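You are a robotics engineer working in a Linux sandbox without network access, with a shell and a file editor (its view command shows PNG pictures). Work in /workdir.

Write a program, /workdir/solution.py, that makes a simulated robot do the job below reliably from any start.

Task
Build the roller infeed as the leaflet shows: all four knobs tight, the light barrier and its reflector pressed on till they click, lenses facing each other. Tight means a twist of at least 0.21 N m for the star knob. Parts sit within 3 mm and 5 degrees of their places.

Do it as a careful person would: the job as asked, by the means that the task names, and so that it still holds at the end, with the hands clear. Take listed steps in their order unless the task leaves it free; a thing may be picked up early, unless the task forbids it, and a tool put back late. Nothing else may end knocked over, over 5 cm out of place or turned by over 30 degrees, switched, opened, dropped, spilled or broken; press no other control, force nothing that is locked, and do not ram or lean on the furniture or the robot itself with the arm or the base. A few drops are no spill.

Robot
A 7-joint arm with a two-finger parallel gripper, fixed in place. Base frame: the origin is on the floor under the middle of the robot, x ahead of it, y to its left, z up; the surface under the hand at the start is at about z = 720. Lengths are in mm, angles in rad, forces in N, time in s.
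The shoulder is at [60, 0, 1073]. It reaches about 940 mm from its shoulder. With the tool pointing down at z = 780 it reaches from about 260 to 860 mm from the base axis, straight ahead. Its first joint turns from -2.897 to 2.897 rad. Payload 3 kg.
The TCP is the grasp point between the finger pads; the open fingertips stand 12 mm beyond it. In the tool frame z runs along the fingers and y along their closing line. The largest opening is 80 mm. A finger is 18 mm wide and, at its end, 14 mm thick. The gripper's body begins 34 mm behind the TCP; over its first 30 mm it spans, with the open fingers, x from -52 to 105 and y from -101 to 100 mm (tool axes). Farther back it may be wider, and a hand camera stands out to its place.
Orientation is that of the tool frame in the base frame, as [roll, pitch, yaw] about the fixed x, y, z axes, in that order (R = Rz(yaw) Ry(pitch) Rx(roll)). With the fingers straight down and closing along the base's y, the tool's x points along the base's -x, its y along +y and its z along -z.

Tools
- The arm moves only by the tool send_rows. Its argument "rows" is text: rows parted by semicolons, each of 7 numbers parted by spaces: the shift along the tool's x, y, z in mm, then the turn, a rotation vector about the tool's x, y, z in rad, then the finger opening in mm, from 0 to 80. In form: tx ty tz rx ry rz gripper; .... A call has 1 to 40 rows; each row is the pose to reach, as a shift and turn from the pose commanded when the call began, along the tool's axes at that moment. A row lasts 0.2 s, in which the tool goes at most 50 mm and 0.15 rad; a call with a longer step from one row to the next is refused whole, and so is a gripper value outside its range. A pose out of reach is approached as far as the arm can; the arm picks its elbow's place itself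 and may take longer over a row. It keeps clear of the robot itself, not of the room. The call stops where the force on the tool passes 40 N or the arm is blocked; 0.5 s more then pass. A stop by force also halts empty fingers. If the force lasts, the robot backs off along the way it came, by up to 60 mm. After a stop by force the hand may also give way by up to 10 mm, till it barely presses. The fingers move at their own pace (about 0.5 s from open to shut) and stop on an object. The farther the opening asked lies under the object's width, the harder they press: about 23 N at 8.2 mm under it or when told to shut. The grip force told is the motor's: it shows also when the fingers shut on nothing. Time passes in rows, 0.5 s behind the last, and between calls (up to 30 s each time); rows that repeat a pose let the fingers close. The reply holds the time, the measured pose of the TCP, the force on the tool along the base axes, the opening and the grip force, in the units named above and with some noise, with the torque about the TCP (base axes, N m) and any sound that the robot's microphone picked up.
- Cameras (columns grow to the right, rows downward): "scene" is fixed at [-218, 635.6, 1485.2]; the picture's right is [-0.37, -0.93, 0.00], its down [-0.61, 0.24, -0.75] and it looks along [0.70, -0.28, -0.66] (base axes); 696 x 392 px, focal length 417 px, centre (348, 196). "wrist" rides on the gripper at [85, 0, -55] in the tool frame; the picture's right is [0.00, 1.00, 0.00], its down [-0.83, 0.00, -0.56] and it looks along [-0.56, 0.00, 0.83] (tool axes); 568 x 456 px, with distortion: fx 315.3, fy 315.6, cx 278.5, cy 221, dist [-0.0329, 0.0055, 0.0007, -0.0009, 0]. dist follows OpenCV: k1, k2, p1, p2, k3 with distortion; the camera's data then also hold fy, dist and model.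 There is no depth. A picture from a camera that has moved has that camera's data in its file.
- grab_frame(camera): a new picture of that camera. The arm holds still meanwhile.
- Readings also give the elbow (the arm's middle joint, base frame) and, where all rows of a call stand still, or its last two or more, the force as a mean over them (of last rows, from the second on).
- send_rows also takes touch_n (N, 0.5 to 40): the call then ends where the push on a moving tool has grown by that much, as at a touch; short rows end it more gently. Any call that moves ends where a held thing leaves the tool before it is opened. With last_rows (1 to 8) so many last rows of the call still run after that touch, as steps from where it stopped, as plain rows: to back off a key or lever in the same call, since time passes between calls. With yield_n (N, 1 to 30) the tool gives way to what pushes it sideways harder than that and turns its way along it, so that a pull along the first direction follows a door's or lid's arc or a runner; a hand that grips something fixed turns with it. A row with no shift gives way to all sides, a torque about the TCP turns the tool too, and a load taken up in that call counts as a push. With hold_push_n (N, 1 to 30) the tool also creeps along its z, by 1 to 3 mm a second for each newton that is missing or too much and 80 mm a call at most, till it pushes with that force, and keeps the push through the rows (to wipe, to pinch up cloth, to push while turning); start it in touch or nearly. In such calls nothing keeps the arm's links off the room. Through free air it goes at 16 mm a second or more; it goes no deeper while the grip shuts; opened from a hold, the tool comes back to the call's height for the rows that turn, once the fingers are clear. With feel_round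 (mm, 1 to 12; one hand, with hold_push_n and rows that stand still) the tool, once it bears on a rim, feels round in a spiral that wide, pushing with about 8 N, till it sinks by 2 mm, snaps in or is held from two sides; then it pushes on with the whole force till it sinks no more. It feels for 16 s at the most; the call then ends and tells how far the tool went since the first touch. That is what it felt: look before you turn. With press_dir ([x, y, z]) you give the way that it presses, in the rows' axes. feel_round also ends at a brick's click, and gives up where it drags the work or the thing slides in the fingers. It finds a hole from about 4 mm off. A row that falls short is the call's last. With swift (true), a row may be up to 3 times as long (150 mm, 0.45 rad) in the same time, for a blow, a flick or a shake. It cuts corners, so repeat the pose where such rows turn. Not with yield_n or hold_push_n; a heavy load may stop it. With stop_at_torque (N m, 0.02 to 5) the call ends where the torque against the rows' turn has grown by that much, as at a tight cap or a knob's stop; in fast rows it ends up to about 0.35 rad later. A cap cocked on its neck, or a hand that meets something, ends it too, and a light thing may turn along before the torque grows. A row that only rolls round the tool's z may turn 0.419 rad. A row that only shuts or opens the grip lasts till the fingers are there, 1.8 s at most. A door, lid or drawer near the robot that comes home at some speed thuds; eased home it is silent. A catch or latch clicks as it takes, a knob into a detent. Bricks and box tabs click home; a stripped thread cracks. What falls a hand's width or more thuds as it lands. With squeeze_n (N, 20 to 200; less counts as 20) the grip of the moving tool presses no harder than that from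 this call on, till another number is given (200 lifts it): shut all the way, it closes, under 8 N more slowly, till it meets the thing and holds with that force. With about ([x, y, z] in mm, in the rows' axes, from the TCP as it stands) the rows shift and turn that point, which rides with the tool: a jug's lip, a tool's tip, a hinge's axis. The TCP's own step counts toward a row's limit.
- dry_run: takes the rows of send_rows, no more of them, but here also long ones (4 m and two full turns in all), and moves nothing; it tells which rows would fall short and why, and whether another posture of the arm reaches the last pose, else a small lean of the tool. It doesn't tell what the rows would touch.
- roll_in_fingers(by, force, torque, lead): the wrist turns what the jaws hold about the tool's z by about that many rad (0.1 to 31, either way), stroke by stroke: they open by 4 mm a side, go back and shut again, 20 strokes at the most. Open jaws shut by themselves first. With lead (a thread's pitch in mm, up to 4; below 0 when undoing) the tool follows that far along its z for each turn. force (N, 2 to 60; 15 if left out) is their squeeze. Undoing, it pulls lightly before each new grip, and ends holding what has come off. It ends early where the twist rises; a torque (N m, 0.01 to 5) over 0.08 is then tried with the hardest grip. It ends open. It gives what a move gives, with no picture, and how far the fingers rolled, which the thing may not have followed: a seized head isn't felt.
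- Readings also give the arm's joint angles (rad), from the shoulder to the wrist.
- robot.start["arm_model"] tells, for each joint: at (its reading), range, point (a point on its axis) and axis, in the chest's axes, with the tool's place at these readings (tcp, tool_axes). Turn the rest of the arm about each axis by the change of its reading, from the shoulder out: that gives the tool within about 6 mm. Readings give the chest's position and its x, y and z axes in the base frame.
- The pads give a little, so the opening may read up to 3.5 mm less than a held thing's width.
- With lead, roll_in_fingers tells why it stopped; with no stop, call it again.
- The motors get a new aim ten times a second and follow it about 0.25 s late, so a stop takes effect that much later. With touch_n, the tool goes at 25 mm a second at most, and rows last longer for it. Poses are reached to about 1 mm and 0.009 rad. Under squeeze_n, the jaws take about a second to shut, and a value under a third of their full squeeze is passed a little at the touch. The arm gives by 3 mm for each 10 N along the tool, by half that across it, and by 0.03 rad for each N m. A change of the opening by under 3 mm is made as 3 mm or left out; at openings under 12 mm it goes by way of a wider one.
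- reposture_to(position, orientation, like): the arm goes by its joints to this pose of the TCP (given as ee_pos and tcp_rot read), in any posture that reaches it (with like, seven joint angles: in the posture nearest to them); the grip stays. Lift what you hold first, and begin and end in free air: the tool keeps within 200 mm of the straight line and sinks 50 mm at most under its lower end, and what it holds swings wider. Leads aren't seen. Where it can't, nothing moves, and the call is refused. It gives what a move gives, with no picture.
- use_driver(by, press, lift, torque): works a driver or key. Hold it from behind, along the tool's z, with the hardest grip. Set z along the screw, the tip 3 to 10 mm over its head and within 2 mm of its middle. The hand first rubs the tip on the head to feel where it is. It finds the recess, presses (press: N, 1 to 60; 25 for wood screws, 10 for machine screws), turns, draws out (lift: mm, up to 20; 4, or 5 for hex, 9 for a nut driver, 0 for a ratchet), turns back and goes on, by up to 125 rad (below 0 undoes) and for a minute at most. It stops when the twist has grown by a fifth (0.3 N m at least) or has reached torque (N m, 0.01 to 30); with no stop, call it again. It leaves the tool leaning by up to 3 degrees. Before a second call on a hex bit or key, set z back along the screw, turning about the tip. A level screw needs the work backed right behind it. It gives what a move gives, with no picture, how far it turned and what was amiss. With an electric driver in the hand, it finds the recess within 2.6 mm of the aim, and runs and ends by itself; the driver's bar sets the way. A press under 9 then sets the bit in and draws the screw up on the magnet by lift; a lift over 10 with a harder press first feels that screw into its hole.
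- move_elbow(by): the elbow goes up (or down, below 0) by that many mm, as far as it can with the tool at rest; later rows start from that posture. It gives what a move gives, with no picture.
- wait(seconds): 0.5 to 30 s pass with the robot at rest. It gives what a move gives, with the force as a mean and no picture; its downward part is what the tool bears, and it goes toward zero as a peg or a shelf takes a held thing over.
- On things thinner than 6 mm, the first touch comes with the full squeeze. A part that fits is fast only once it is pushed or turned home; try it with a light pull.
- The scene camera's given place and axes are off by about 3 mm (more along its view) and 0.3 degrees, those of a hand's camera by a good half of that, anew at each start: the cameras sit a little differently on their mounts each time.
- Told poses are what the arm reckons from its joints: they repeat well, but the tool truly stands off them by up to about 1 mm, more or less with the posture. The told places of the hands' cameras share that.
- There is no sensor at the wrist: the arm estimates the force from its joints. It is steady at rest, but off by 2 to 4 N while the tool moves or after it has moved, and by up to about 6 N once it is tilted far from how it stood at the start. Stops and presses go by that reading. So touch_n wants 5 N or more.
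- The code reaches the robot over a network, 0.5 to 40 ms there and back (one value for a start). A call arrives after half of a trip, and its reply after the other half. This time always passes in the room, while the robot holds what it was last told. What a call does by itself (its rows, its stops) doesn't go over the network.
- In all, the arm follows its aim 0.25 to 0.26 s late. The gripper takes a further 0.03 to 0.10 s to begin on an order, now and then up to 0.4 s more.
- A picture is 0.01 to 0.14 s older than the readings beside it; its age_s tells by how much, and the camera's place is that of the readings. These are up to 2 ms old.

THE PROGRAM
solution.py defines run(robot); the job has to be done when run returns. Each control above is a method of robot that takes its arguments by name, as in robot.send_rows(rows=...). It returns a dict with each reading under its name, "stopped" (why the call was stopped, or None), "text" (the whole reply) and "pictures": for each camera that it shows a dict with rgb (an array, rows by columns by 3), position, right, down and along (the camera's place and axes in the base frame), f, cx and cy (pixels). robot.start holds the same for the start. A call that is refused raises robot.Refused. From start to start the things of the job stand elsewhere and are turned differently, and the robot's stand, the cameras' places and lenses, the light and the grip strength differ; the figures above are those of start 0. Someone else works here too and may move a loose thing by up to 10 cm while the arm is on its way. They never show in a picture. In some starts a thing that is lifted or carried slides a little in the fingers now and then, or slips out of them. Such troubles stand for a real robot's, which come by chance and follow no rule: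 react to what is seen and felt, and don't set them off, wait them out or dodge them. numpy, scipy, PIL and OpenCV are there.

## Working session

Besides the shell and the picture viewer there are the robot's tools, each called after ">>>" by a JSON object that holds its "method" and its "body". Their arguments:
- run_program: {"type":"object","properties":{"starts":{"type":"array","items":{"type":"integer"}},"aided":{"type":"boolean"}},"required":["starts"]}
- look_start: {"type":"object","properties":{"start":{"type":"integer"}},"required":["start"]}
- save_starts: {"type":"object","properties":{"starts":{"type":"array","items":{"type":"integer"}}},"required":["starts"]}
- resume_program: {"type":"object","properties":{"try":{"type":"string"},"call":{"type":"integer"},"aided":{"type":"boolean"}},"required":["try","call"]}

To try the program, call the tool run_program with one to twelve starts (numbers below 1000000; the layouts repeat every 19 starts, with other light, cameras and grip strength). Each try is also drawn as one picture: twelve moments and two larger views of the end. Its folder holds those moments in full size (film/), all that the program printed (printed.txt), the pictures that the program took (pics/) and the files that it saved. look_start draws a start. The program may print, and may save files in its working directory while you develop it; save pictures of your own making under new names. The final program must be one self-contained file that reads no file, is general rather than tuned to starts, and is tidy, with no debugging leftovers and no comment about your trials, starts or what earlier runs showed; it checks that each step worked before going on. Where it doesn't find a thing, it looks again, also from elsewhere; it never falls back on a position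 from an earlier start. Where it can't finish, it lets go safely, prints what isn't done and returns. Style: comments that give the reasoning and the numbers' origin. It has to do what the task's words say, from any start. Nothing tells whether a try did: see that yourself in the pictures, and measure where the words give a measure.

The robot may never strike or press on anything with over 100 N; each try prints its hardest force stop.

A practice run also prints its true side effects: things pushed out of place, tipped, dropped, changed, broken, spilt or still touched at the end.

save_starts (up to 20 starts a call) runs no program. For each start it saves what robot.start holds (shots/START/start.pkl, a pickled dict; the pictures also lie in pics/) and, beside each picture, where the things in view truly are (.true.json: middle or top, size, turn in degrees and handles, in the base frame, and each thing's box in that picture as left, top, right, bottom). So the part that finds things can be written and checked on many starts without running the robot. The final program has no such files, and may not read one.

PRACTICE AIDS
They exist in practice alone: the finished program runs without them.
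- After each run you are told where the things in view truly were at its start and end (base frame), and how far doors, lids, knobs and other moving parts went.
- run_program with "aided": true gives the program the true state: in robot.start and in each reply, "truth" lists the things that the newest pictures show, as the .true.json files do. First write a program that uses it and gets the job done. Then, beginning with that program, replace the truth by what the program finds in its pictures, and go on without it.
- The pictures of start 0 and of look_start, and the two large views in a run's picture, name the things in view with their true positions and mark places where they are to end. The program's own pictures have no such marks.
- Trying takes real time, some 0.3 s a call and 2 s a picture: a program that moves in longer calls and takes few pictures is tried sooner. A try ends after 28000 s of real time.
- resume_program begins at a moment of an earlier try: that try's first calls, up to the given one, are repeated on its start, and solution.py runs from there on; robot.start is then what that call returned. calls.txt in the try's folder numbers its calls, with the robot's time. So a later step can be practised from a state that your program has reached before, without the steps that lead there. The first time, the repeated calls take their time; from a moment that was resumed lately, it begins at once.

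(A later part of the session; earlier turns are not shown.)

```bash
cd /workdir; cat src/45_plan.py
```

```text
# ---------------------------------------------------------------------------
# Planning: where the hand has room, how to hold a part, and where to set it down for a new hold.
# ---------------------------------------------------------------------------

class Relief:
    """The heights of the fixed things and of some (shape, pose), and the room that they leave."""

    def __init__(self, fixed, things, linkage, margin):
        self.linkage, self.margin, self.tight = linkage, margin, fixed.copy()
        for shape, T in things:
            points = apply(T, shape.skin(1.4))
            np.maximum.at(self.tight, cells(points), points[:, 2] - TABLE)
        self.roomy, self.wide = grown(self.tight, margin), grown(self.tight, LINK_RADIUS)

    @staticmethod
    def room(heights, points):
        return (points[:, 2] - TABLE - heights[cells(points)]).min(initial=np.inf)

    def body_room(self, tool):
        """The room under the hand beyond the margin. Its rounded edges give it 3 mm more than BODY."""
        return self.room(self.roomy, apply(tool, BODY.skin(10))) + 3 - self.margin

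    def finger_room(self, tool, gap, margin):
        return self.room(self.tight, apply(tool, fingers(round(gap), margin).skin(3)))

    def standoff(self, tool, gap):
        """How far back along its z the hand must be to go straight up or down past all things."""
        for by in HOVER + np.arange(0, 80, 10):
            back = tool @ shift(z=-by)
            if self.finger_room(back, gap, 5) > 0 and self.body_room(back) > 0:
                return by
        return HOVER

    def handiest(self, spots, point):
        """The spots in order: near the point, with nothing high round them, and at an easy reach."""
        stretch = (np.abs(np.linalg.norm(spots - SHOULDER[:2], axis=1) - 520) - 100).clip(0)
        return spots[np.argsort(np.linalg.norm(spots - point[:2], axis=1) + 2 * self.wide[cells(spots)] + 4 * stretch)]

    def admits(self, tool):
        """Whether the arm reaches this pose, with room for all but the fingers."""
        joints = self.linkage.posture(tool) if self.body_room(tool) > 0 else None
        return joints is not None and self.room(self.wide, self.linkage.wrist(joints)) > LINK_RADIUS

    def way(self, start, goal, gap, load):
        """Poses from start to goal, raised over what lies between. `load` is held: points in the tool's axes.

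        They keep low, since a part that falls from higher up bounces and rolls farther.
        """
        hand, poses = np.vstack([BODY.skin(10), fingers(round(gap), 2).skin(6)]), sweep(start, goal, 10, 0.06)
        need = np.array([max(15 - self.room(self.roomy, apply(T, hand)), 6 - self.room(self.roomy, apply(T, load)), 0)
                         for T in poses])
        apart = np.abs(np.subtract.outer(*[np.arange(len(poses))] * 2))
        lift = (need - 8 * (apart - 3).clip(0)).max(1)  # ramps, level for 3 steps since rows cut corners
        return [start, *(shift(z=up) @ T for up, T in zip(lift, poses)), goal]


# The tool's pose in the part's axes: as it comes to take the part, and once the jaws are shut.
Hold = collections.namedtuple("Hold", "coming pose width cost firm")
# One carry: the openings to take the part and to let it go, its pose then, and whether that is its seat.
Move = collections.namedtuple("Move", "hold take goal leave seated")
# How much wider than the part the jaws open, and the margin asked for round the fingers then.
# The last is for the rollers, whose gaps are barely wider than a finger.
SLACKS = ((16, 2), (10, 0), (6, -3))
MARGINS = (8, 4, 0)  # round the hand's body; the narrow ones serve only where nothing else does
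MOST_LEAN = 1.1  # beyond it the hand's plug comes down on the bench


@functools.cache
def holds_of(kind):
    """Every pinch, from both sides, at every 15 degrees about its closing line, and at every depth."""
    holds = []
    for pinch, side, step, slant in itertools.product(kind.pinches, (1, -1), range(24), kind.slants):
        y, z = side * pinch.across, X if abs(pinch.across[2]) > 0.9 else -Z
        T, leaned = pose(pinch.point, np.c_[np.cross(y, z), y, z]), turn(Y * step * HALF / 12)
        holds += [Hold(*(U @ leaned @ shift(z=-short) for U in (T @ turn(X * slant), T)),
                       pinch.width, pinch.cost + short / 8, pinch.firm) for short in pinch.shorts]
    return holds


def carried(kind, hold):
    """Points on a held part in the tool's axes, also where it would come to if it slid and tipped on the pads."""
    held, tip = apply(inverse(hold.pose), kind.shape.skin(6)), 0.25 if hold.firm else 0.6
    return np.vstack([held, *(apply(turn(Y * angle) @ shift(z=8), held) for angle in (tip, -tip))])


@functools.cache
def clears_part(kind, index):
    """Whether the open hand keeps off the part that it is to hold."""
    hold = holds_of(kind)[index]
    points = apply(inverse(hold.pose), kind.shape.skin(6))
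    return min(BODY.distance(points).min() - 3, fingers(round(hold.width) + 5).distance(points).min()) > 0


def awkwardness(tools, widths, most_lean):
    """A cost for each pose of the tool; infinite where it leans too far or the bench is in the way.

    Slanted fingers may start nearer to the bench, as the lower one rises while it shuts.
    """
    up, height = tools[:, 2, :3], tools[:, 2, 3] - TABLE
    lean, slant = np.arccos(-up[:, 2].clip(-1, 1)), np.abs(up[:, 1])
    tips = height + 12.5 * up[:, 2] - 9 * np.abs(up[:, 0]) - (widths / 2 + 15) * slant
    body = height + (up @ BODY.corners.T).min(1)
    fine = (lean < most_lean) & (slant < 0.5) & (tips > 2.4 - 8 * slant) & (body > 6)
    return np.where(fine, 1.5 * lean + 3 * slant, np.inf)


def twists(tools):
    """About how far the last joint stands from mid-range at each pose of the tool."""
    out = tools[:, :2, 3] - SHOULDER[:2]
    return wrap(np.arctan2(tools[:, 1, 1], tools[:, 0, 1]) - np.arctan2(out[:, 1], out[:, 0]) - QUARTER - MID_HEADING)


class Planner:
    """Finds the next carry that brings one part nearer to its seat."""

    def __init__(self, seat, frame, relief, spots, blocked):
        self.kind, self.frame, self.relief, self.spots, self.blocked = seat.kind, frame, relief, spots, blocked
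        self.seats = [frame @ seat.pose @ twin for twin in seat.kind.twins]
        self.leads_on = functools.cache(lambda numbers, stops: self.plan(np.reshape(numbers, (4, 4)), stops))

    def opening(self, tool, width):
        """The widest opening with which the hand can come to this pose round a part, or None."""
        if any((np.abs(six_of(inverse(U) @ tool)) < (15, 15, 15, 0.15, 0.15, 0.15)).all() for U in self.blocked):
            return None
        if self.relief.finger_room(tool, width + 1, -3) < 0:  # the jaws would shut on something else
            return None
        back = tool @ shift(z=-HOVER)
        for slack, margin in SLACKS:
            gap = min(width + slack, 80)
            if min(self.relief.finger_room(U, gap, margin) for U in (tool, back)) > 0.5:
                return gap if self.relief.admits(tool) and self.relief.admits(back) else None
        return None

    def options(self, T, goals, seating, held):
        """(hold, opening, goal) for the holds that can take the part at T, the cheapest first."""
        holds = [held] if held else holds_of(self.kind)
        comings, poses, widths, costs, _ = map(np.array, zip(*holds))
        most_lean = self.kind.lean if seating else MOST_LEAN
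        costs = costs / 2 + [awkwardness(goal @ poses, widths, most_lean) for goal in goals]
        if not held:
            costs += awkwardness(T @ comings, widths, MOST_LEAN) + 0.05 * np.abs(twists(T @ comings))
        if seating:
            costs += [0.1 * np.abs(twists(goal @ poses) - twists(T @ poses)) for goal in goals]

        @functools.cache
        def take(index):
            gap = self.opening(T @ comings[index], holds[index].width)
            return gap if gap and clears_part(self.kind, index) else None

        for flat in np.argsort(costs, axis=None, kind="stable")[:np.isfinite(costs).sum()]:
            k, index = divmod(flat, len(holds))
            if held or take(index):
                yield holds[index], None if held else take(index), goals[k]

    def stopovers(self, T, rest, hold):
        """Poses on free spots in which the part rests that way: the handiest and least turned first."""
        if self.kind is STOP and abs(rest[2, 1]) > 0.9:
            yield from self.leanings(rest)
            return
        yaw = bearing((T @ hold.pose)[:3, 1]) - bearing((rest @ hold.pose)[:3, 1])
        skin, used = self.kind.shape.skin(6), []
        for spot in self.relief.handiest(self.spots, T[:3, 3])[:120]:
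            if all(np.linalg.norm(spot - other) > 50 for other in used):  # one next to those would do no better
                poses = [shift(*spot) @ turn(Z * (yaw + swing)) @ rest
                         for swing in sorted(np.radians(np.arange(-150, 181, 30)), key=abs)]
                poses = [U for U in poses if not self.relief.roomy[cells(apply(U, skin))].any()]
                used += [spot] * (len(poses) > 6)
                yield from poses

    def leanings(self, rest):
        """On its narrow tongue the end stop would topple, so it is leaned on the side of the frame."""
        tilt = 0.1  # twice what tips it, and little enough that its foot doesn't slide
        foot = FRAME.corners[:, 1].max() + STOP.shape.corners[:, 0].max() + tilt * BEAM_TOP + 1.5
        for x, side, way in itertools.product((0, 40, -40, 80, -80, 120, -120), (0, HALF), (QUARTER, -QUARTER)):
            T = self.frame @ turn(Z * side) @ shift(x, foot)
            U = T @ turn(X * tilt) @ turn(Z * (way - bearing(rest[:3, 0]))) @ shift(z=-TABLE) @ rest
            if self.relief.room(self.relief.tight, apply(U, STOP.shape.skin(3)) + 3 * T[:3, 1]) > -2:
                yield U

    def plan(self, T, stops, held=None):
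        """The first carry of a way to the seat with so many stopovers, or None. The hand may have a hold already."""
        if stops == 0:
            for hold, take, goal in self.options(T, self.seats, True, held):
                if leave := self.opening(goal @ hold.pose, hold.width):
                    return Move(hold, take, goal, leave, True)
            return None
        rests = {tuple((rest.pose @ twin)[2].round(2)): shift(z=TABLE) @ rest.pose @ twin
                 for rest in self.kind.rests if rest.stops < stops for twin in self.kind.twins}
        tried = set()  # attitudes of the hand on the part, each with a rest; another depth seldom does better
        for hold, take, rest in self.options(T, list(rests.values()), False, held):
            attitude = tuple(np.r_[hold.coming[:3, :3].ravel(), rest[2, :3]].round(2))
            if attitude not in tried:
                tried.add(attitude)
                free = ((U, self.opening(U @ hold.pose, hold.width)) for U in self.stopovers(T, rest, hold))
                for goal, leave in itertools.islice(((U, gap) for U, gap in free if gap), 60):
                    if self.leads_on(tuple(goal.ravel()), stops - 1):
                        return Move(hold, take, goal, leave, False)
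            if len(tried) == 10:
                break
        return None
```

```bash
cd /workdir; cat src/60_job.py
```

```text
# ---------------------------------------------------------------------------
# The job.
# ---------------------------------------------------------------------------

TRIES = 16  # for one seat. A part needs up to three carries, and each slip as many again
IN_PLACE = 4.0  # mm. A part that isn't home stands at least 9 mm proud
LOBE = HALF / 5  # the jaws fit a knob's star at every such turn
KNOB_GRIP = 42.0  # the TCP over a knob's seat: the fingertips then pass over the rail's flange
# Squeezed so, the jaws slide over the lobes at about 0.5 N m: twice the task's twist, and
# well under what the thread bears.
KNOB_SQUEEZE = 25
KNOB_TWIST = 0.35  # N m: the task's 0.21, and what the arm's reading of it may be off by


def seat_of(part):
    return next(seat for seat in SEATS if seat.kind is part.kind)


class Job:
    def __init__(self, robot):
        self.bench = Bench(robot)
        self.arm = self.bench.arm
        self.part = self.hold = None  # what the hand holds, and how
        self.misses = 0  # the setbacks with this hold
        self.focus = None  # where the work is going on
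        self.blocked = []  # poses that the tool failed to get to

    def build(self):
        self.bench.explore()
        for seat in SEATS:
            self.fill(seat)

    def fill(self, seat):
        """Works on one seat till a picture shows its part in place, and it is fast where it should be."""
        bench, upset, self.blocked = self.bench, False, []
        for _ in range(TRIES):
            try:
                if upset:
                    self.recover()
                upset, part = False, self.occupant(seat)
                if part and (part.fast or seat.kind in (ROLLER, STOP, RAIL)):
                    bench.loose.remove(part)
                    bench.mounted.append(seat)
                    return
                if part and seat.kind is KNOB:
                    self.screw(part, seat)
                else:
                    self.carry(seat)
            except (Setback, bench.robot.Refused) as why:
                print(f"{seat.kind.name}: {why}")
                upset = True
        raise Setback(f"no try with the {seat.kind.name} worked")

    def occupant(self, seat):
        """The part that sits in the seat, if any. A knob does once it stands on its stud."""
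        T = self.bench.frame @ seat.pose
        for part in self.bench.loose:
            if part.kind is seat.kind and part is not self.part:
                off = inverse(T) @ part.pose
                if (np.hypot(*off[:2, 3]) < IN_PLACE and abs(off[2, 3]) < 9 and off[2, 2] > 0.99 if part.kind is KNOB
                        else part.kind.shape.apart(part.pose, T) < IN_PLACE):
                    return part
        return None

    def recover(self):
        """After a setback: keeps what the hand still holds, or else backs off and looks round."""
        arm = self.arm
        if self.part and self.grips():
            self.misses += 1
            if self.misses == 2:
                self.bench.check_frame(self.part, self.hold)
            return
        if self.part:
            self.bench.loose.remove(self.part)
            self.part, self.focus = None, arm.tool[:3, 3]
        elif arm.opening == 0:
            arm.set_jaws(arm.gap + 10)
        arm.back_off(touch_n=15)
        self.bench.search(self.focus)

    def grips(self):
        """Whether the opening suits the held width; the pads give by up to 3.5 mm."""
        return max(1.2, self.hold.width - 4.5) < self.arm.gap < self.hold.width + 2.2

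    # Choosing.

    def plan(self, parts, seat, least=0, spots=None):
        """(part, move) for the part that gets to the seat with the fewest stopovers, or None."""
        bench = self.bench
        spots = bench.spots if spots is None else spots
        for margin in MARGINS:
            planners = [Planner(seat, bench.frame, bench.relief(part, margin), spots, self.blocked) for part in parts]
            for stops, (part, planner) in itertools.product(range(least, 4), zip(parts, planners)):
                if move := planner.plan(part.pose, stops, self.hold if part is self.part else None):
                    return part, move
        return None

    def clearing(self, part, point):
        """The function that plans how a part gets out of the way round a point."""
        spots = self.bench.spots[np.linalg.norm(self.bench.spots - point[:2], axis=1) > 170]
        return lambda: self.plan([part], seat_of(part), 1, spots)

    def choose(self, seat):
        """The part to carry next, and the function that plans for it.

        A part that the seat's own part would wall in is cleared away first, and so is one that
        leaves the hand no room. One that has fallen on the frame goes before its like.
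        """
        bench, place = self.bench, apply(self.bench.frame, seat.pose[:3, 3])
        for part in bench.near(place, 150):
            if part.kind is not seat.kind:
                bench.mounted.append(seat)
                walled_in = not self.plan([part], seat_of(part))
                bench.mounted.pop()
                if walled_in and self.clearing(part, place)():
                    return part, self.clearing(part, place)
        parts = [p for p in bench.near(place) if p.kind is seat.kind]
        fallen = [p for p in parts if (np.abs(apply(inverse(bench.frame), p.middle)[:2]) < (155, 90)).all()]
        self.focus = parts[0].middle if parts else place
        if not parts:
            raise Setback("none is to be seen")
        if planned := self.plan(fallen, seat) or self.plan(parts, seat):
            return planned[0], lambda: self.plan([planned[0]], seat)
        for point in (parts[0].middle, place):
            for other in bench.near(point, 150):
                bench.loose.remove(other)
                hinders = other is not parts[0] and self.plan(parts[:1], seat)
                bench.loose.append(other)
                if hinders and self.clearing(other, point)():
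                    return other, self.clearing(other, point)
        return parts[0], lambda: self.plan(parts[:1], seat)  # a closer look may show more room

    # Carrying.

    def carry(self, seat):
        """Takes a part one carry nearer to its seat."""
        if self.part is None:
            move = self.take(*self.choose(seat))
            if move is None:
                return
        else:
            self.part.pose = self.arm.tool @ inverse(self.hold.pose)
            own = seat if seat.kind is self.part.kind else seat_of(self.part)
            planned = self.misses < 5 and self.plan([self.part], own, int(self.misses > 2 or own is not seat))
            if not planned:
                self.put_down()
                raise Setback("it had to be put down anyhow")
            move = planned[1]
        self.deliver(move, seat)

    def take(self, part, plan):
        """Looks at the part, plans, grips and lifts it. Returns the move, or None if the part holds fast."""
        bench, arm = self.bench, self.arm
        self.focus = part.middle
        planned = plan()
        heading = bearing((part.pose @ planned[1].hold.coming)[:3, 1]) - QUARTER if planned else None
        views = [bench.look_at(part.middle, 190, 0.55, heading, part)]
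        if not bench.confirm(part, views):
            raise Setback("it isn't where it was")
        if part.kind in (REFLECTOR, BARRIER):
            bench.read_marks(part, views[0])
        planned = plan()
        if not planned:
            if not self.blocked:
                self.drag(part, plan)
            self.blocked.clear()
            raise Setback("the hand has no room to take it")
        move = planned[1]
        arm.opening = move.take
        self.blocked.append(part.pose @ move.hold.coming)  # till the hand has got there
        tool = part.pose @ move.hold.coming
        back = bench.relief(margin=4).standoff(tool, move.take)
        bench.travel(tool @ shift(z=-back))
        views.append(bench.look())
        if bench.covered(part, views[-1].eye) < 0.6 and not bench.confirm(part, views):
            raise Setback("it isn't where it was")
        tool = part.pose @ move.hold.coming
        if arm.follow([*divided([arm.aim, tool @ shift(z=8 - back), tool], 5, 0.1), tool], touch_n=8):
            arm.line(tool, 3, touch_n=8)  # the force reading drifts, so one touch may be false
        off = six_of(inverse(tool) @ arm.tool)
        if off[2] < -3:
            raise Setback("the hand met something on its way down")
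        arm.set_jaws(0, squeeze_n=200)
        # The pads have centred the part and turned it flat to themselves.
        self.part, self.misses, part.doubts = part, 0, 0
        self.hold = move.hold._replace(pose=move.hold.pose @ nudge(off * [1, 0, 1, 0, 1, 0]))
        if not self.grips():
            self.part = None
            raise Setback("the jaws didn't close on it as they should")
        self.blocked.pop()
        return move if self.lift(14, move) else None

    def drag(self, part, plan):
        """Draws a part's top aside under the shut fingertips, toward where there is a plan for it.

        That frees it from what it lies against, or tips a rail from its flange onto its base.
        """
        bench, arm, start = self.bench, self.arm, part.pose
        relief, skin = bench.relief(part, 0), apply(start, part.kind.shape.skin(3))
        top = skin[skin[:, 2] > skin[:, 2].max() - 1].mean(0)
        headings = [bearing(T[:3, np.abs(T[2, :3]).argmin()]) for T in (start, bench.frame)]
        for way in [turn(Z * (heading + k * QUARTER))[:3, 0] for heading in headings for k in range(4)]:
            rooms = [relief.room(relief.tight, skin + far * way) for far in (0, 10, 20, 30)]
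            if min(rooms) < min(rooms[0], 0) - 4:  # something is in its way
                continue
            part.pose = shift(*30 * way) @ start
            if part.kind is RAIL and way @ start[:3, 2] < -0.9:
                part.pose = RAIL.snapped(turned_about(start, apply(start, [0, -16, 0]), QUARTER * np.cross(Z, way)))[0]
            helps = plan() and (part.kind is not ROLLER or abs(way @ start[:3, 1]) < 0.5)
            part.pose = start
            for side in (QUARTER, -QUARTER) if helps else ():
                tool = shift(*top + 12 * Z) @ down(bearing(way) + side)
                if relief.finger_room(tool, 0, -1) > 0 and relief.admits(tool):
                    arm.set_jaws(0)
                    bench.travel(shift(z=15) @ tool)
                    arm.line(tool, 2, touch_n=8)
                    arm.follow([*[arm.aim] * 5, *divided([arm.aim, shift(*28 * way) @ arm.aim], 2, 1)], hold_push_n=10)
                    return arm.back_off()

    def lift(self, by, move):
        """Lifts the held part with a light pull. If it holds fast, lets go and returns False."""
        arm, height = self.arm, self.arm.tool[2, 3]
        if arm.line(shift(z=by) @ arm.aim, 5, touch_n=12) and arm.tool[2, 3] < height + 6:
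            self.part.fast = self.part.kind in (REFLECTOR, BARRIER)
            self.release(self.arm.gap + 8, shift(z=height - arm.tool[2, 3]) @ arm.tool @ inverse(self.hold.pose))
            return False
        return True

    def release(self, opening, T):
        """Lets go of the part at T, backs off and checks that it stays there."""
        part, arm = self.part, self.arm
        part.pose, self.part, self.focus = T, None, T[:3, 3]
        arm.set_jaws(opening)
        arm.back_off(self.bench.relief(margin=4).standoff(arm.aim, opening))
        if not self.bench.confirm(part, [self.bench.look()]):
            raise Setback("it didn't stay as it was set down")

    def put_down(self):
        """Sets the held part down on open bench, however it sits in the fingers, and lets go."""
        bench, arm, part = self.bench, self.arm, self.part
        relief, load = bench.relief(part), carried(part.kind, self.hold)
        height = max(load[:, 2].max(), 15)
        for spot, swing in itertools.product(relief.handiest(bench.spots, arm.aim[:3, 3]), np.arange(-2, 3)):
            tool = shift(*spot, TABLE + height) @ down(radial([*spot, 0]) + MID_HEADING + 0.7 * swing)
            footprint = apply(tool, np.r_[load, fingers(80).skin(6)])
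            if not relief.roomy[cells(footprint)].any() and relief.admits(tool):
                bench.travel(shift(z=10) @ tool, part, self.hold)
                arm.line(shift(z=12 - height) @ tool, 3, touch_n=8)
                self.blocked.clear()
                return self.release(80, arm.tool @ inverse(self.hold.pose))
        raise Setback("no place to set it down")

    def see_hold(self, view):
        """Refits the part in the fingers, where it can only slide and turn flat on the pads.

        One view tells some of these moves poorly, so the hold stays nearly as it is unless another
        fits clearly better.
        """
        shape, tool, others = self.part.kind.shape, self.arm.tool, self.bench.things(self.part)
        T, ray = inverse(self.hold.pose), unit(self.part.middle - view.eye)
        across = unit(np.cross(tool[:3, 1], ray))
        sight = pose(self.part.middle, np.c_[across, np.cross(ray, across), ray])
        found = kept = fit([view], shape, tool @ T, (1, 0.4, 0.1, 0.004, 0.004, 0.004), sight, WIDE, others)
        if kept.tried < 15:
            return
        slides = [turn(Y * angle) @ shift(z=z) for angle in (0, 0.2, -0.2, 0.4, -0.4) for z in (0, 6)]
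        for slide, rounds in [(slides[0], WIDE), *((slide, COARSE) for slide in slides)]:
            slid = fit([view], shape, tool @ slide @ T, (2, 0.3, 2, 0.01, 0.1, 0.01), tool, rounds, others)
            slid = slid._replace(share=slid.share * min(1.25 * slid.tried / kept.tried, 1))
            if slid.share > max(found.share, kept.share + 0.1):
                found = slid
            if found.share > SURE:
                break
        if found.share < FAIR:
            raise Setback("how it sits in the fingers can't be told")
        self.part.pose = found.pose
        self.hold = self.hold._replace(pose=inverse(found.pose) @ tool)

    def line_up(self, move):
        """Brings the held part just over its goal. Returns the goal as the last picture shows it."""
        bench, arm, part = self.bench, self.arm, self.part
        rise, goal = part.kind.rise + 4 if move.seated else 8, move.goal
        most_lean = part.kind.lean if move.seated else MOST_LEAN + 0.05
        relief = bench.relief(part, 0)
        self.blocked.append(goal @ self.hold.pose)  # till the hand has got there
        tool = goal @ self.hold.pose
        sag = apply(goal, part.kind.shape.corners)[:, 2].min() - apply(tool, carried(part.kind, self.hold))[:, 2].min()
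        bench.travel(shift(z=rise + sag) @ tool, part, self.hold)
        self.blocked.pop()
        for _ in range(4 if self.hold.firm else 0):  # a part that droops comes level as it is set down
            view, part.pose = bench.look(), arm.tool @ inverse(self.hold.pose)
            self.see_hold(view)
            if move.seated:
                goal = bench.frame_in(view) @ inverse(bench.frame) @ move.goal
            tool = goal @ self.hold.pose
            if angle_between(tool[:3, 2], -Z) > most_lean or not relief.admits(tool):
                raise Setback("it has turned in the fingers")
            off = part.kind.shape.apart(part.pose, shift(z=rise) @ goal)
            if arm.line(shift(z=rise) @ tool, 8, touch_n=15):
                raise Setback("it met something on its way down")
            if off < 2:
                break
        return goal

    def over(self, goal):
        """How far the held part stands over its goal."""
        return self.arm.tool[2, 3] - (goal @ self.hold.pose)[2, 3]

    def lower(self, goal, expected):
        """Lowers the held part till it touches, which should be about so far over its goal."""
        for _ in range(2):  # the force reading drifts, so one touch may be false
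            self.arm.line(shift(z=-5) @ goal @ self.hold.pose, 2, touch_n=6)
            if self.over(goal) < expected + IN_PLACE:
                break

    def feel_in(self, force):
        """Feels round for the way in, and pushes the part down it. Returns whether it clicked."""
        arm = self.arm
        arm.follow([arm.aim] * 3, hold_push_n=force, feel_round=3, press_dir=(-arm.aim[2, :3]).tolist())
        return "snap" in arm.reply["text"].partition("heard")[2]

    def deliver(self, move, seat):
        """Sets the held part down, or into its seat."""
        part, kind = self.part, self.part.kind
        if move.seated and kind is KNOB:
            headings = self.free_turn(part, seat)
            heading = bearing((move.goal @ self.hold.pose)[:3, 1]) - QUARTER
            move = move._replace(goal=move.goal @ turn(Z * (headings[0] - heading)))
        goal = self.line_up(move)
        if not move.seated:
            self.lower(goal, 1.5)
            home = self.over(goal) < 6
        elif kind is KNOB:
            self.lower(goal, 6.5)
            home = self.start_thread(goal, headings)
        elif kind in (REFLECTOR, BARRIER):
            self.lower(goal, 11)
            part.fast = home = self.feel_in(22) or self.feel_in(32)
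        else:
            self.lower(goal, 0)
            if self.over(goal) > IN_PLACE:
                self.feel_in(10)
            home = self.over(goal) < IN_PLACE
        if home:
            T = self.arm.tool @ inverse(self.hold.pose)
            self.release(move.leave, T if move.seated and kind is KNOB else goal)
        elif self.lift(kind.rise, move):
            raise Setback("it didn't go home")

    # The knobs.

    def free_turn(self, knob, seat):
        """The longest clockwise run of headings, a quarter lobe apart, at which the hand has room on this knob."""
        place = apply(self.bench.frame @ seat.pose, KNOB_GRIP * Z)
        headings = radial(place) + MID_HEADING - LOBE / 4 * np.arange(-16, 17)
        for margin in MARGINS:
            relief = self.bench.relief(knob, margin)
            runs = itertools.groupby(headings, lambda heading: relief.admits(shift(*place) @ down(heading)))
            run = max((list(run) for free, run in runs if free), key=len, default=[])
            if len(run) > 8:
                return run[max(len(run) - 25, 0) // 2:][:25]
        raise Setback("the hand has no room to turn it")

    def twist(self, axis, angle, **options):
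        """Turns the hand clockwise about an upright axis through a point."""
        arm = self.arm
        rows = [turned_about(arm.aim, axis, -Z * a) for a in spaced(0, angle, 0.14)[1:]]
        return arm.follow(rows, free=False, **options)

    def start_thread(self, goal, headings):
        """Gives the knob its first turn on the stud. Returns whether the thread has caught."""
        self.arm.set_jaws(0, squeeze_n=KNOB_SQUEEZE)
        self.twist(goal[:3, 3], headings[0] - headings[-1])
        return self.over(goal) < 9

    def see_star(self, knob, seat):
        """Refits a knob on its stud. Returns its height over its seat."""
        view, others, T = self.bench.look(), self.bench.things(knob), self.bench.frame @ seat.pose
        found = max((fit([view], KNOB.shape, T @ shift(z=z) @ turn(Z * k * 2 * LOBE / 3), (1, 1, 3, 0.01, 0.01, 0.3),
                         others=others) for z in (0, 5) for k in range(3)), key=lambda f: f.share)
        if not credible([view], KNOB.shape, found, others):
            raise Setback("it isn't on its stud")
        knob.pose = found.pose
        return found.pose[2, 3] - T[2, 3]

    def screw(self, knob, seat):
        """Runs the knob down its stud, stroke by stroke, till the twist rises and a firm stroke leaves it behind."""
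        bench, arm = self.bench, self.arm
        headings, opening = self.free_turn(knob, seat), 46
        stroke = (len(headings) - 5) // 4 * LOBE
        place = apply(bench.frame @ seat.pose, KNOB_GRIP * Z)
        self.focus = place

        def start():
            return shift(*place) @ down(headings[0] - (headings[0] - bearing(knob.pose[:3, 1])) % LOBE)

        def turn_by(angle, **options):
            arm.follow(divided(sweep(arm.aim, start(), 10, 0.1), 10, 0.14))
            arm.line(start())
            arm.set_jaws(0, squeeze_n=KNOB_SQUEEZE)
            stopped = self.twist(place, angle, **options)
            arm.set_jaws(opening)
            return stopped

        arm.opening = opening
        bench.travel(shift(z=25) @ start())
        height = self.see_star(knob, seat)
        arm.line(shift(z=25) @ start())
        if arm.line(start(), 5, touch_n=10):
            raise Setback("the hand met something on its way down")
        for _ in range(8):
            strokes = int((max(height, 0) + 1) * 2 * np.pi / stroke) + 1  # the pitch is 1 mm
            twisted = any(turn_by(stroke, stop_at_torque=KNOB_TWIST) for _ in range(strokes))
            self.see_star(knob, seat)
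            before = knob.pose
            turn_by(0.7)
            height = self.see_star(knob, seat)
            followed = (0.28 - turn_of(inverse(before) @ knob.pose)[2]) % (2 * LOBE) - 0.28
            if twisted and followed < 0.5 and height < 1.5:
                knob.fast = True
                arm.back_off()
                return
        raise Setback("it doesn't get tight")

    # Leaving.

    def leave(self):
        """Sets down what is still held, and takes the hand clear."""
        arm = self.arm
        with contextlib.suppress(Setback):
            if self.part and self.grips():
                self.put_down()
        if arm.opening == 0:  # it must be let go where it is: gently, on whatever lies below
            if self.part and self.grips():
                arm.line(shift(z=TABLE - arm.aim[2, 3]) @ arm.aim, 5, touch_n=6)
            arm.set_jaws(min(arm.gap + 10, 80))
            arm.back_off()
        self.bench.travel(aloft(radial(arm.aim[:3, 3])))


def run(robot):
    job = Job(robot)
    for step in (job.build, job.leave):
        try:
            step()
        except (Setback, robot.Refused) as why:
            print(f"Stopped: {why}.")
    undone = [seat.kind.name for seat in SEATS[len(job.bench.mounted):]]
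    print("Not mounted: " + ", ".join(undone) + "." if undone else "The roller infeed is built.")
```

```bash
cd /workdir; cat src/40_arm.py src/50_bench.py
```

```text
# ---------------------------------------------------------------------------
# The hand and the arm.
# ---------------------------------------------------------------------------

@functools.cache
def fingers(gap, margin=0):
    """Both fingers in the tool's axes, fattened by a margin. They flare toward the body."""
    inner, outer, half = gap / 2 - margin / 2, gap / 2 + 14 + margin, 9.5 + margin
    side = np.array([(inner, 12.5), (outer, 12.5), (outer, -8), (outer + 12, -25), (outer + 12, -40),
                     (inner + 8, -40), (inner + 8, -22), (inner, -11)])
    return Shape("black", Prism(side, -half, half, "x"), Prism(side * [-1, 1], -half, half, "x"))


# The body, its plug, the camera on its bracket, and the arm's last link. The outer sizes are the
# task's; the rest is measured from the hand's outline in the scene camera.
BODY = Shape("metal", box(-22, 22, -101, 101, -60, -34), box(-32, 32, -101, 101, -100, -50),
             box(-52, -22, -17, 17, -84, -48),
             Prism([(-84, 20), (-64, 20), (-64, 75), (-52, 97), (-72, 109), (-88, 90)], -26, 26, "y"),
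             Prism(circle(55, facets=12), -260, -100))
LINK_RADIUS = 60.0  # of the wrist and the forearm
# Headings are counted from the radial direction. The last joint is at mid-range at this one.
MID_HEADING = 0.785
HOVER = 35.0  # the hand comes and goes along its z for this far
HALF_STEP = np.array([0.5, 0.5, 0.5, 0.0045, 0.0045, 0.0045])  # the task: poses are reached to 1 mm and 0.009 rad


def down(heading, lean=0.0):
    """The tool pointing down with its camera behind it, then leaned toward the heading."""
    return turn(Z * heading) @ turn(-Y * lean) @ pose(axes=np.diag([-1.0, 1, -1]))


def radial(point):
    return bearing(np.asarray(point)[:3] - SHOULDER)


def polar(T):
    """A tool pose as radius, bearing, height, tilt (two) and heading.

    Straight lines in these numbers go round the robot, and never through the last joint's stop.
    """
    way = radial(T[:3, 3])
    local = turn(-Z * way) @ pose(axes=T[:3, :3])
    tilt = unit(np.cross(-Z, local[:3, 2])) * angle_between(-Z, local[:3, 2])
    heading = wrap(bearing(-(turn(-tilt) @ local)[:3, 0]) - MID_HEADING) + MID_HEADING
    return np.array([np.linalg.norm((T[:3, 3] - SHOULDER)[:2]), way, T[2, 3], *tilt[:2], heading])


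def from_polar(numbers):
    radius, way, height, tilt_x, tilt_y, heading = numbers
    return (shift(*SHOULDER[:2], height) @ turn(Z * way) @ shift(radius) @ turn([tilt_x, tilt_y, 0])
            @ down(heading))


def aloft(way):
    """An easy pose at that bearing, higher than anything on the bench."""
    return from_polar([480, way, TABLE + 360, 0, 0, 0])


def sweep(start, goal, mm, rad):
    """Poses from start to goal, both included, about so far apart."""
    a, b = polar(start), polar(goal)
    step = b - a
    length = np.linalg.norm([step[0], step[1] * max(a[0], b[0]), step[2]])
    count = int(max(length / mm, (np.linalg.norm(step[3:]) + abs(step[1])) / rad)) + 1
    return [from_polar(numbers) for numbers in np.linspace(a, b, count + 1)]


def divided(poses, mm, rad):
    """The way through these poses in even rows of at most that length, without the first pose."""
    steps = [six_of(inverse(a) @ b) for a, b in zip(poses, poses[1:])]
    ends = np.cumsum([0, *(max(np.linalg.norm(s[:3]) / mm, np.linalg.norm(s[3:]) / rad, 1e-6) for s in steps)])
    rows = []
    for at in spaced(0, ends[-1], 1)[1:]:
        k = min(np.searchsorted(ends, at), len(steps)) - 1
        rows.append(poses[k] @ nudge(steps[k] * (at - ends[k]) / (ends[k + 1] - ends[k])))
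    return rows


class Linkage:
    """The arm's joints, to tell beforehand where a way leads them."""

    def __init__(self, start):
        model = start["arm_model"]
        chest = pose(start["chest position"], np.transpose(start["chest axes"]))
        self.points, self.axes = apply(chest, model["point"]), unit(model["axis"]) @ chest[:3, :3].T
        self.at, self.range = np.array(model["at"]), np.array(model["range"])
        self.range[3, 0] = 0.47  # the elbow is stretched here, as its links are cranked
        self.tool = chest @ pose(model["tcp"], Rotation.from_matrix(np.transpose(model["tool_axes"])).as_matrix())

    def place(self, joints):
        """The tool's pose, and a point on each joint's axis and its direction."""
        T, lines = np.eye(4), []
        turns = Rotation.from_rotvec(self.axes * (joints - self.at)[:, None]).as_matrix()
        for turned, point, axis in zip(turns, self.points, self.axes):
            lines.append((apply(T, point), T[:3, :3] @ axis))
            T = T @ pose(point - turned @ point, turned)
        return T @ self.tool, *map(np.array, zip(*lines))

    def track(self, joints, poses, margin):
        """The joints at the last pose, or None if one comes within the margin of its limit.

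        Like the robot, it takes the least change of the joints for each step.
        """
        low = np.minimum(self.range[:, 0] + margin, joints - 0.02)  # a joint that is past it may come back
        high = np.maximum(self.range[:, 1] - margin, joints + 0.02)
        for goal in [*poses, poses[-1], poses[-1]]:
            tool, points, axes = self.place(joints)
            J = np.c_[np.cross(axes, tool[:3, 3] - points) / 1000, axes].T
            miss = np.r_[(goal[:3, 3] - tool[:3, 3]) / 1000, turn_of(goal @ inverse(tool))]
            joints = joints + J.T @ np.linalg.solve(J @ J.T + 1e-5 * np.eye(6), miss)
            if (joints < low).any() or (joints > high).any():
                return None
        return joints if np.linalg.norm(miss) < 0.002 else None

    def posture(self, tool):
        """The joints for this pose with the elbow up, or None if the arm can't keep it with ease."""
        joints = np.array([radial(tool[:3, 3]), 0.4, 0, 1.9, 0, HALF - 2.3, -polar(tool)[5]])
        joints = joints.clip(self.range[:, 0] + 0.17, self.range[:, 1] - 0.17)
        return self.track(joints, sweep(self.place(joints)[0], tool, 60, 0.2), 0.15)

    def wrist(self, joints):
        """Middles of balls that cover the wrist, with its bulge to the left, and the forearm."""
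        _, points, axes = self.place(joints)
        return np.r_[[points[5] + 65 * axes[5]], np.linspace(points[5], points[3], 6)]


class Arm:
    """Moves the robot through poses, and keeps its last readings."""

    def __init__(self, robot):
        self.robot, self.linkage = robot, Linkage(robot.start)
        self.note(robot.start)
        self.aim, self.opening = self.tool, 80.0
        self.camera = inverse(self.tool) @ told_pose(robot.start["pictures"]["wrist"])

    def note(self, reply):
        self.reply, self.gap, self.joints = reply, reply["finger_gap"], np.array(reply["joint angles"])
        self.tool = pose(reply["ee_pos"], Rotation.from_euler("xyz", reply["tcp_rot"]).as_matrix())

    def do(self, control, **arguments):
        """A control after which the robot aims at where it stands. Returns the reply's text."""
        self.note(control(**arguments))
        self.aim = self.tool
        return self.reply["text"]

    def follow(self, poses, free=True, **options):
        """One row for each pose. Returns whether a touch or twist that was asked for ended them.

        The robot's true aim lies within half a step of its resolution from where it stands, but only
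        if the hand is `free`: what it grips may hold it off its aim.
        """
        for first in range(0, len(poses), 40):
            batch = poses[first:first + 40]
            rows = ";".join(" ".join(f"{n:.4f}" for n in (*six_of(inverse(self.aim) @ T), self.opening))
                            for T in batch)
            text = self.do(self.robot.send_rows, rows=rows, **options)
            stopped = self.reply["stopped"] or ""
            if "left the tool" in stopped:
                raise Setback("the part slipped out of the fingers")
            if "asked" in stopped:
                return True
            if "hold_push_n" not in options:
                if stopped or "out of reach" in text:
                    raise Setback(stopped or "out of reach")
                miss = six_of(inverse(self.tool) @ batch[-1])
                self.aim = self.tool @ nudge(miss.clip(-HALF_STEP, HALF_STEP) if free else miss)
        return False

    def line(self, goal, mm=20, **options):
        """Straight to a pose. The last row is repeated, as the arm follows late."""
        return self.follow([*divided([self.aim, goal], mm, 0.13), goal], **options)

    def set_jaws(self, opening, **options):
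        self.opening = opening
        self.follow([self.aim] * 3, free=False, **options)

    def reaches(self, poses):
        return self.linkage.track(self.joints, poses, 0.04) is not None

    def back_off(self, by=HOVER, **options):
        """Draws the open hand back along its z, or straight up where the arm is too short for that."""
        back = self.aim @ shift(z=-by)
        self.line(back if self.reaches(divided([self.aim, back], 8, 1)) else shift(z=by) @ self.aim, 8, **options)

    def straighten(self, drift):
        """Undoes a drift of the elbow to one side of more than so many rad; the plans count on it being up."""
        joints = self.linkage.posture(self.aim)
        if joints is not None and np.abs(joints - self.joints).max() > drift:
            self.do(self.robot.reposture_to, position=self.aim[:3, 3].tolist(), like=joints.tolist(),
                    orientation=Rotation.from_matrix(self.aim[:3, :3]).as_euler("xyz").tolist())


# ---------------------------------------------------------------------------
# The bench: what is known to be where, and the looks that find it out.
# ---------------------------------------------------------------------------

class Part:
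    """A part that isn't yet counted as mounted. `fast` once it is felt to be tight or clicked home."""

    def __init__(self, kind, T):
        self.kind, self.pose, self.fast = kind, kind.snapped(T)[0], False
        self.doubts = 0  # the looks that failed to bear its pose out

    @property
    def middle(self):
        return apply(self.pose, self.kind.shape.middle)


class Bench:
    def __init__(self, robot):
        self.robot, self.arm, self.camera = robot, Arm(robot), Camera()
        self.frame = None
        self.loose, self.mounted = [], []  # parts; seats
        self.fixed = np.full(GRID_SIZE, TALLEST, np.float32)  # nothing is free before it is seen
        self.spots = None  # places 30 mm apart with bare bench all round
        self.swings = itertools.count(-1.2, 1.7)  # headings to search from; they never repeat

    def things(self, but=None):
        """(shape, pose) of all that is known, the frame first, but for one part."""
        if self.frame is None:
            return []
        return [(FRAME, self.frame), *((s.kind.shape, self.frame @ s.pose) for s in self.mounted),
                *((p.kind.shape, p.pose) for p in self.loose if p is not but)]

    def near(self, point, radius=np.inf):
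        """The loose parts within that radius of a point, the nearest first."""
        ranked = sorted(self.loose, key=lambda part: np.linalg.norm(part.middle - point))
        return [part for part in ranked if np.linalg.norm(part.middle - point) < radius]

    def relief(self, but=None, margin=MARGINS[0]):
        return Relief(self.fixed, self.things(but), self.arm.linkage, margin)

    def travel(self, goal, part=None, hold=None):
        """Goes to a pose over all that is in the way, perhaps carrying a part."""
        arm, relief = self.arm, self.relief(part)
        load = np.zeros((0, 3)) if part is None else carried(part.kind, hold)

        def rows_to(end):
            way = relief.way(arm.aim, end, max(arm.gap, arm.opening), load)
            return [*divided(way, 20 if part else 40, 0.12), end]

        if not arm.reaches(rows := rows_to(goal)):
            arm.follow(rows_to(aloft(radial(goal[:3, 3]))))
            arm.straighten(0.1)
            if not arm.reaches(rows := rows_to(goal)):
                raise Setback("the arm doesn't reach along that way")
        arm.follow(rows)

    def look(self):
        arm = self.arm
        picture = self.robot.grab_frame(camera="wrist")["pictures"]["wrist"]
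        return View(picture, self.camera, arm.tool, [(fingers(round(arm.gap), 2), arm.tool)])

    def covered(self, part, eye):
        """The share of a part that other things hide from an eye."""
        return hidden(apply(part.pose, part.kind.shape.probes[0]), eye, self.things(part)).mean()

    def look_at(self, point, distance, pitch, heading=None, part=None):
        """A view of a point, as nearly as there is room from this distance, slant and heading.

        If there is a part to be seen, views in which little of it is hidden come first.
        """
        arm, relief = self.arm, self.relief()
        heading = radial(point) if heading is None else heading
        changes = itertools.product(np.arange(-6, 6) * HALF / 6, (0, 0.2, -0.2, 0.4, -0.4, 0.6), (1, 1.25, 1.6, 2))
        changes = sorted(changes, key=lambda c: abs(c[0]) + 2 * abs(c[1]) + 2 * c[2])
        for most_covered, (swing, tip, factor) in itertools.product((0.25, 0.5, 1), changes):
            axes = down(heading + swing, pitch + tip - angle_between(arm.camera[:3, 2], Z))
            camera = axes @ arm.camera
            eye = point - factor * distance * camera[:3, 2]
            if part and self.covered(part, eye) > most_covered:
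                continue
            tool = shift(*(eye - camera[:3, 3])) @ axes
            room = min(relief.finger_room(tool, gap, 2) for gap in (0, 28, 54, 80))  # the jaws open there
            if room > 20 and relief.body_room(tool) > 15 and relief.admits(tool):
                self.travel(tool)
                arm.straighten(0.3)
                if arm.opening < 80:
                    arm.set_jaws(80)
                return self.look()
        raise Setback("no room to look from")

    def find_frame(self):
        """Finds the frame roughly. The arm may hide it from the scene camera, so it steps aside."""
        for way in (None, 0.0, -1.2, 1.2, -0.6, 0.6):
            if way is not None:
                self.travel(aloft(way))
            view = View(self.robot.grab_frame(camera="scene")["pictures"]["scene"], Camera())
            view.camera.learn_tint([view])
            if found := locate_frame([view], (shift(300, 0, TABLE), (1300, 1900, 56)), 7):
                self.frame = found.pose
                return
        raise Setback("the frame isn't to be seen")

    def facing(self):
        """The frame's place on the bench, with y away from the robot."""
        T = level(self.frame)
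        return T if T[:3, 1] @ (T[:3, 3] - SHOULDER) > 0 else T @ turn(HALF * Z)

    def survey(self):
        """Views of the bench round the frame: a far row, which shows the leaflets, and a near one."""
        T = self.facing()
        columns = np.linspace(-400, 400, 5) * (1 if apply(inverse(T), self.arm.tool[:3, 3])[0] < 0 else -1)
        for x, y, distance, pitch in [*((x, 150, 480, 0.55) for x in columns),
                                      *((x, -140, 410, 0.15) for x in columns[::-1])]:
            yield self.look_at(apply(T, [x, y, 0]), distance, pitch)

    def beside(self, view):
        """A second view for stereo. The step slants, as stereo is blind to lines along it and print runs level."""
        self.arm.line(shift(*view.told[:3, :3] @ [24, -20, 0]) @ self.arm.aim, 40)
        return self.look()

    def map_fixed(self, pairs):
        """Maps all that isn't a known thing, and where the bench is bare."""
        views, known = [left for left, _ in pairs], self.things()
        points = np.vstack([stereo(left, right, known) for left, right in pairs])
        points = points[points[:, 2] > TABLE + 15]
        points = points[bench_behind(views, points, known, 3) == 0]
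        floor = np.c_[GRID.reshape(-1, 2), np.full(GRID[..., 0].size, TABLE)]
        bare = (bench_behind(views, floor, known) > 1).reshape(GRID_SIZE)
        leaflets, ashore = leaflet_heights(points, bare), inland(bare) > 120
        near = grown(leaflets, 60) > 0
        self.fixed = np.where(near, leaflets, clutter_heights(points[~near[cells(points)]], bare))
        for part in self.loose:
            if part.kind is ROLLER and part.middle[2] > TABLE + 18:
                # The board shows only in its rollers. It has six bays 50 mm apart, with ribs 10.5 mm high.
                across, along = np.abs(apply(inverse(part.pose), floor)[:, :2]).T.reshape(2, *GRID_SIZE)
                self.fixed = np.maximum(self.fixed, np.float32(10.5) * ((across < 38) & (along < 70)))
                bare &= (across > 135) | (along > 85)
        # A part that is dropped scatters by some 10 cm, so none is set down nearer to the bench's edge.
        self.spots = GRID[::15, ::15][((grown(np.uint8(~bare), 26) == 0) & ashore)[::15, ::15]]

    def explore(self):
        """Finds the frame, calibrates the wrist camera on it, and finds the parts."""
        self.find_frame()
        pairs = [(view, self.beside(view)) for view in self.survey()]
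        views = [left for left, _ in pairs]
        self.camera.learn_tint(views)
        found = locate_frame(views, (self.facing(), (700, 600, 55)), 5)
        if not found:
            raise Setback("the frame isn't where the scene camera showed it")
        self.frame = level(found.pose)
        self.map_fixed(pairs)
        middle = self.facing()[:3, 3]
        around = [self.look_at(middle, 260, 0.55, radial(middle) + swing) for swing in (-1.57, 0, 1.57, 3.0)]
        self.frame = calibrate(views, around, self.camera, self.frame)
        self.find_missing(views, self.whole())
        self.map_fixed(pairs)

    def whole(self):
        """The region in which the kit is laid out, with 10 cm to spare."""
        return self.facing() @ shift(40, -30), (1150, 720, 72)

    def missing(self, kind):
        return kind.count - sum(thing.kind is kind for thing in [*self.loose, *self.mounted])

    def find_missing(self, views, region, anyhow=False):
        """Adds the missing parts that these views show. Returns whether all are known now."""
        # A roller that falls on its like ends in the dip between two of them, 20 mm higher.
        dips = [[self.frame @ shift((a + b) / 2, y, 57.5) for y in range(-30, 31, 10)]
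                for a, b in itertools.pairwise(SLOTS[:len(self.mounted)])]
        for kind in filter(self.missing, KINDS):
            fits = locate(views, kind, region, self.things(), self.missing(kind), anyhow,
                          dips if anyhow and kind is ROLLER else ())
            self.loose += [Part(kind, found.pose) for found in fits]
        return not any(map(self.missing, KINDS))

    def bears(self, shape, T, others):
        """Whether a shape at T rests on something, rather than sinking into the bench or hanging in the air."""
        points = apply(T, shape.skin(6))
        return points[:, 2].min() > TABLE - 2 and (
            Relief.room(self.fixed, points) < 3
            or any(other.distance(apply(inverse(U), points)).min() < 4 for other, U in others))

    def confirm(self, part, views):
        """Refits a part to new views. Returns whether the last of them shows it there.

        One view tells depth poorly. So the freer a fit is, the more it must gain to be taken, and
        one that isn't borne by anything comes last.
        """
        kind, shape, others = part.kind, part.kind.shape, self.things(part)

        def best(guesses, spread, handicap):
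            fits = [fit(views, shape, T, spread, rounds=rounds, others=others) for T, rounds in guesses]
            return max(((f.share - handicap - 0.2 * (not self.bears(shape, f.pose, others)), f.pose) for f in fits),
                       key=lambda pair: pair[0])

        guesses = [(part.pose, WIDE), (part.pose, COARSE)]
        doubles = [] if kind.double is None else [part.pose @ kind.double]
        free = best(guesses + [(T, WIDE) for T in doubles], (8, 8, 4, 0.05, 0.05, 0.3), 0.09)
        guesses += [(T, WIDE) for U in (free[1], *doubles) for T in kind.snapped(U, 3)[:-1][:3]]
        flat = best(guesses, (8, 8, 0.02, 0.0003, 0.0003, 0.3), 0.03)
        kept = best([(part.pose, FINE[1:])], (1, 1, 0.02, 0.0003, 0.0003, 0.03), 0)
        _, T = max(kept, flat, free, key=lambda pair: pair[0])
        least = FAIR if shape.apart(T, part.pose) < 1.5 else GOOD
        if not credible(views[-1:], shape, agreement(views[-1:], shape, T, others), others, least):
            part.doubts += 1
            return False
        part.pose = T
        return True

    def assembly(self):
        """The frame with what is mounted on it. The knobs are left out, as they end at any turn."""
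        return Assembly([(FRAME, np.eye(4)), *((s.kind.shape, s.pose) for s in self.mounted if s.kind is not KNOB)])

    def fit_frame(self, views, T, spread, rounds):
        others = [(shape, U) for shape, U in self.things()[1:len(self.mounted) + 1] if shape is KNOB.shape]
        others += [(part.kind.shape, part.pose) for part in self.loose]
        return fit(views, self.assembly(), T, spread, rounds=rounds, others=others)

    def frame_in(self, view):
        """The frame's pose as one close view shows it, which cancels the errors of arm and camera there."""
        found = self.fit_frame([view], self.frame, (1, 1, 0.5, 0.002, 0.002, 0.005), FINE)
        if found.share < FAIR:
            raise Setback("the frame isn't where it was")
        return found.pose

    def follow_frame(self, views):
        """Refits the frame if these views show enough of it, and searches round it if it has been pushed."""
        spread = (5, 5, 0.02, 0.0001, 0.0001, 0.04)
        fits = [self.fit_frame(views, self.frame, spread, WIDE)]
        if fits[0].share < GOOD and fits[0].tried > 150:
            fits += [self.fit_frame(views, T, spread, WIDE) for T in pushed_poses(views, self.assembly(), self.frame)]
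        found = max(fits, key=lambda f: f.share * (f.tried > 350))
        if found.tried > 350 and found.share > GOOD:
            self.frame = found.pose

    def check_frame(self, part, hold):
        """Looks for the frame from high up, with a part in the hand."""
        views = []
        for side in (-0.2, 0.2):
            self.travel(aloft(radial(self.frame[:3, 3]) + side), part, hold)
            views.append(self.look())
            views[-1].blinds.append((part.kind.shape, self.arm.tool @ inverse(hold.pose)))
        self.follow_frame(views)

    def review(self, views):
        """Refits the frame. Forgets the parts that these views ought to show but don't, or that are in doubt."""
        self.follow_frame(views)
        for part in list(self.loose):
            bulk, others = apply(part.pose, part.kind.shape.probes[0]), self.things(part)
            shown = {view: (view.within(view.project(bulk), 10) & ~view.hidden(bulk, others)).mean() for view in views}
            showing = sorted((view for view in views if shown[view] > 0.6), key=shown.get)
            if part.doubts > 1 or showing and not self.confirm(part, showing):
                self.loose.remove(part)

    def search(self, point):
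        """Brings what is known up to date round a place where something went wrong; if need be, everywhere."""
        if self.search_round(point):
            return
        views = list(self.survey())
        self.review(views)
        if not self.find_missing(views, self.whole()):
            self.search_round(self.frame[:3, 3])

    def search_round(self, point):
        point = np.r_[point[:2], TABLE]
        swings = sorted(wrap(next(self.swings) - MID_HEADING) + MID_HEADING for _ in range(3))
        views = [self.look_at(point + 30 * Z, 280, 0.5, radial(point) + swing) for swing in swings]
        self.review(views)
        return (self.find_missing(views, (shift(*point), (480, 480, 72)))
                or self.find_missing(views, (level(self.frame), (390, 220, 120)), anyhow=True)
                or self.find_missing(views, (shift(*point), (420, 420, 120)), anyhow=True))

    def read_marks(self, part, view):
        """Turns a sensor's pose so that its lens and socket are where they are seen."""
        kind, axes = part.kind, part.pose[:3, :3]
        doubts = [part.pose @ flip for flip in kind.alike]
        heading = bearing(axes[:, 2] if abs(axes[2, 2]) < 0.7 else axes[:, 1])
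        against = np.zeros(len(doubts))
        for swing in (0, HALF, QUARTER, -QUARTER, None):
            against += [not marks_agree(view, kind, T, self.things(part)) for T in doubts]
            least, second = np.sort(against)[:2]
            if second > 2 * least or swing is None and second > least:
                part.pose = doubts[against.argmin()]
                return
            if swing is not None:
                view = self.look_at(part.middle, 170, 0.7, heading + swing, part)
        raise Setback("its lens and socket can't be told")
```

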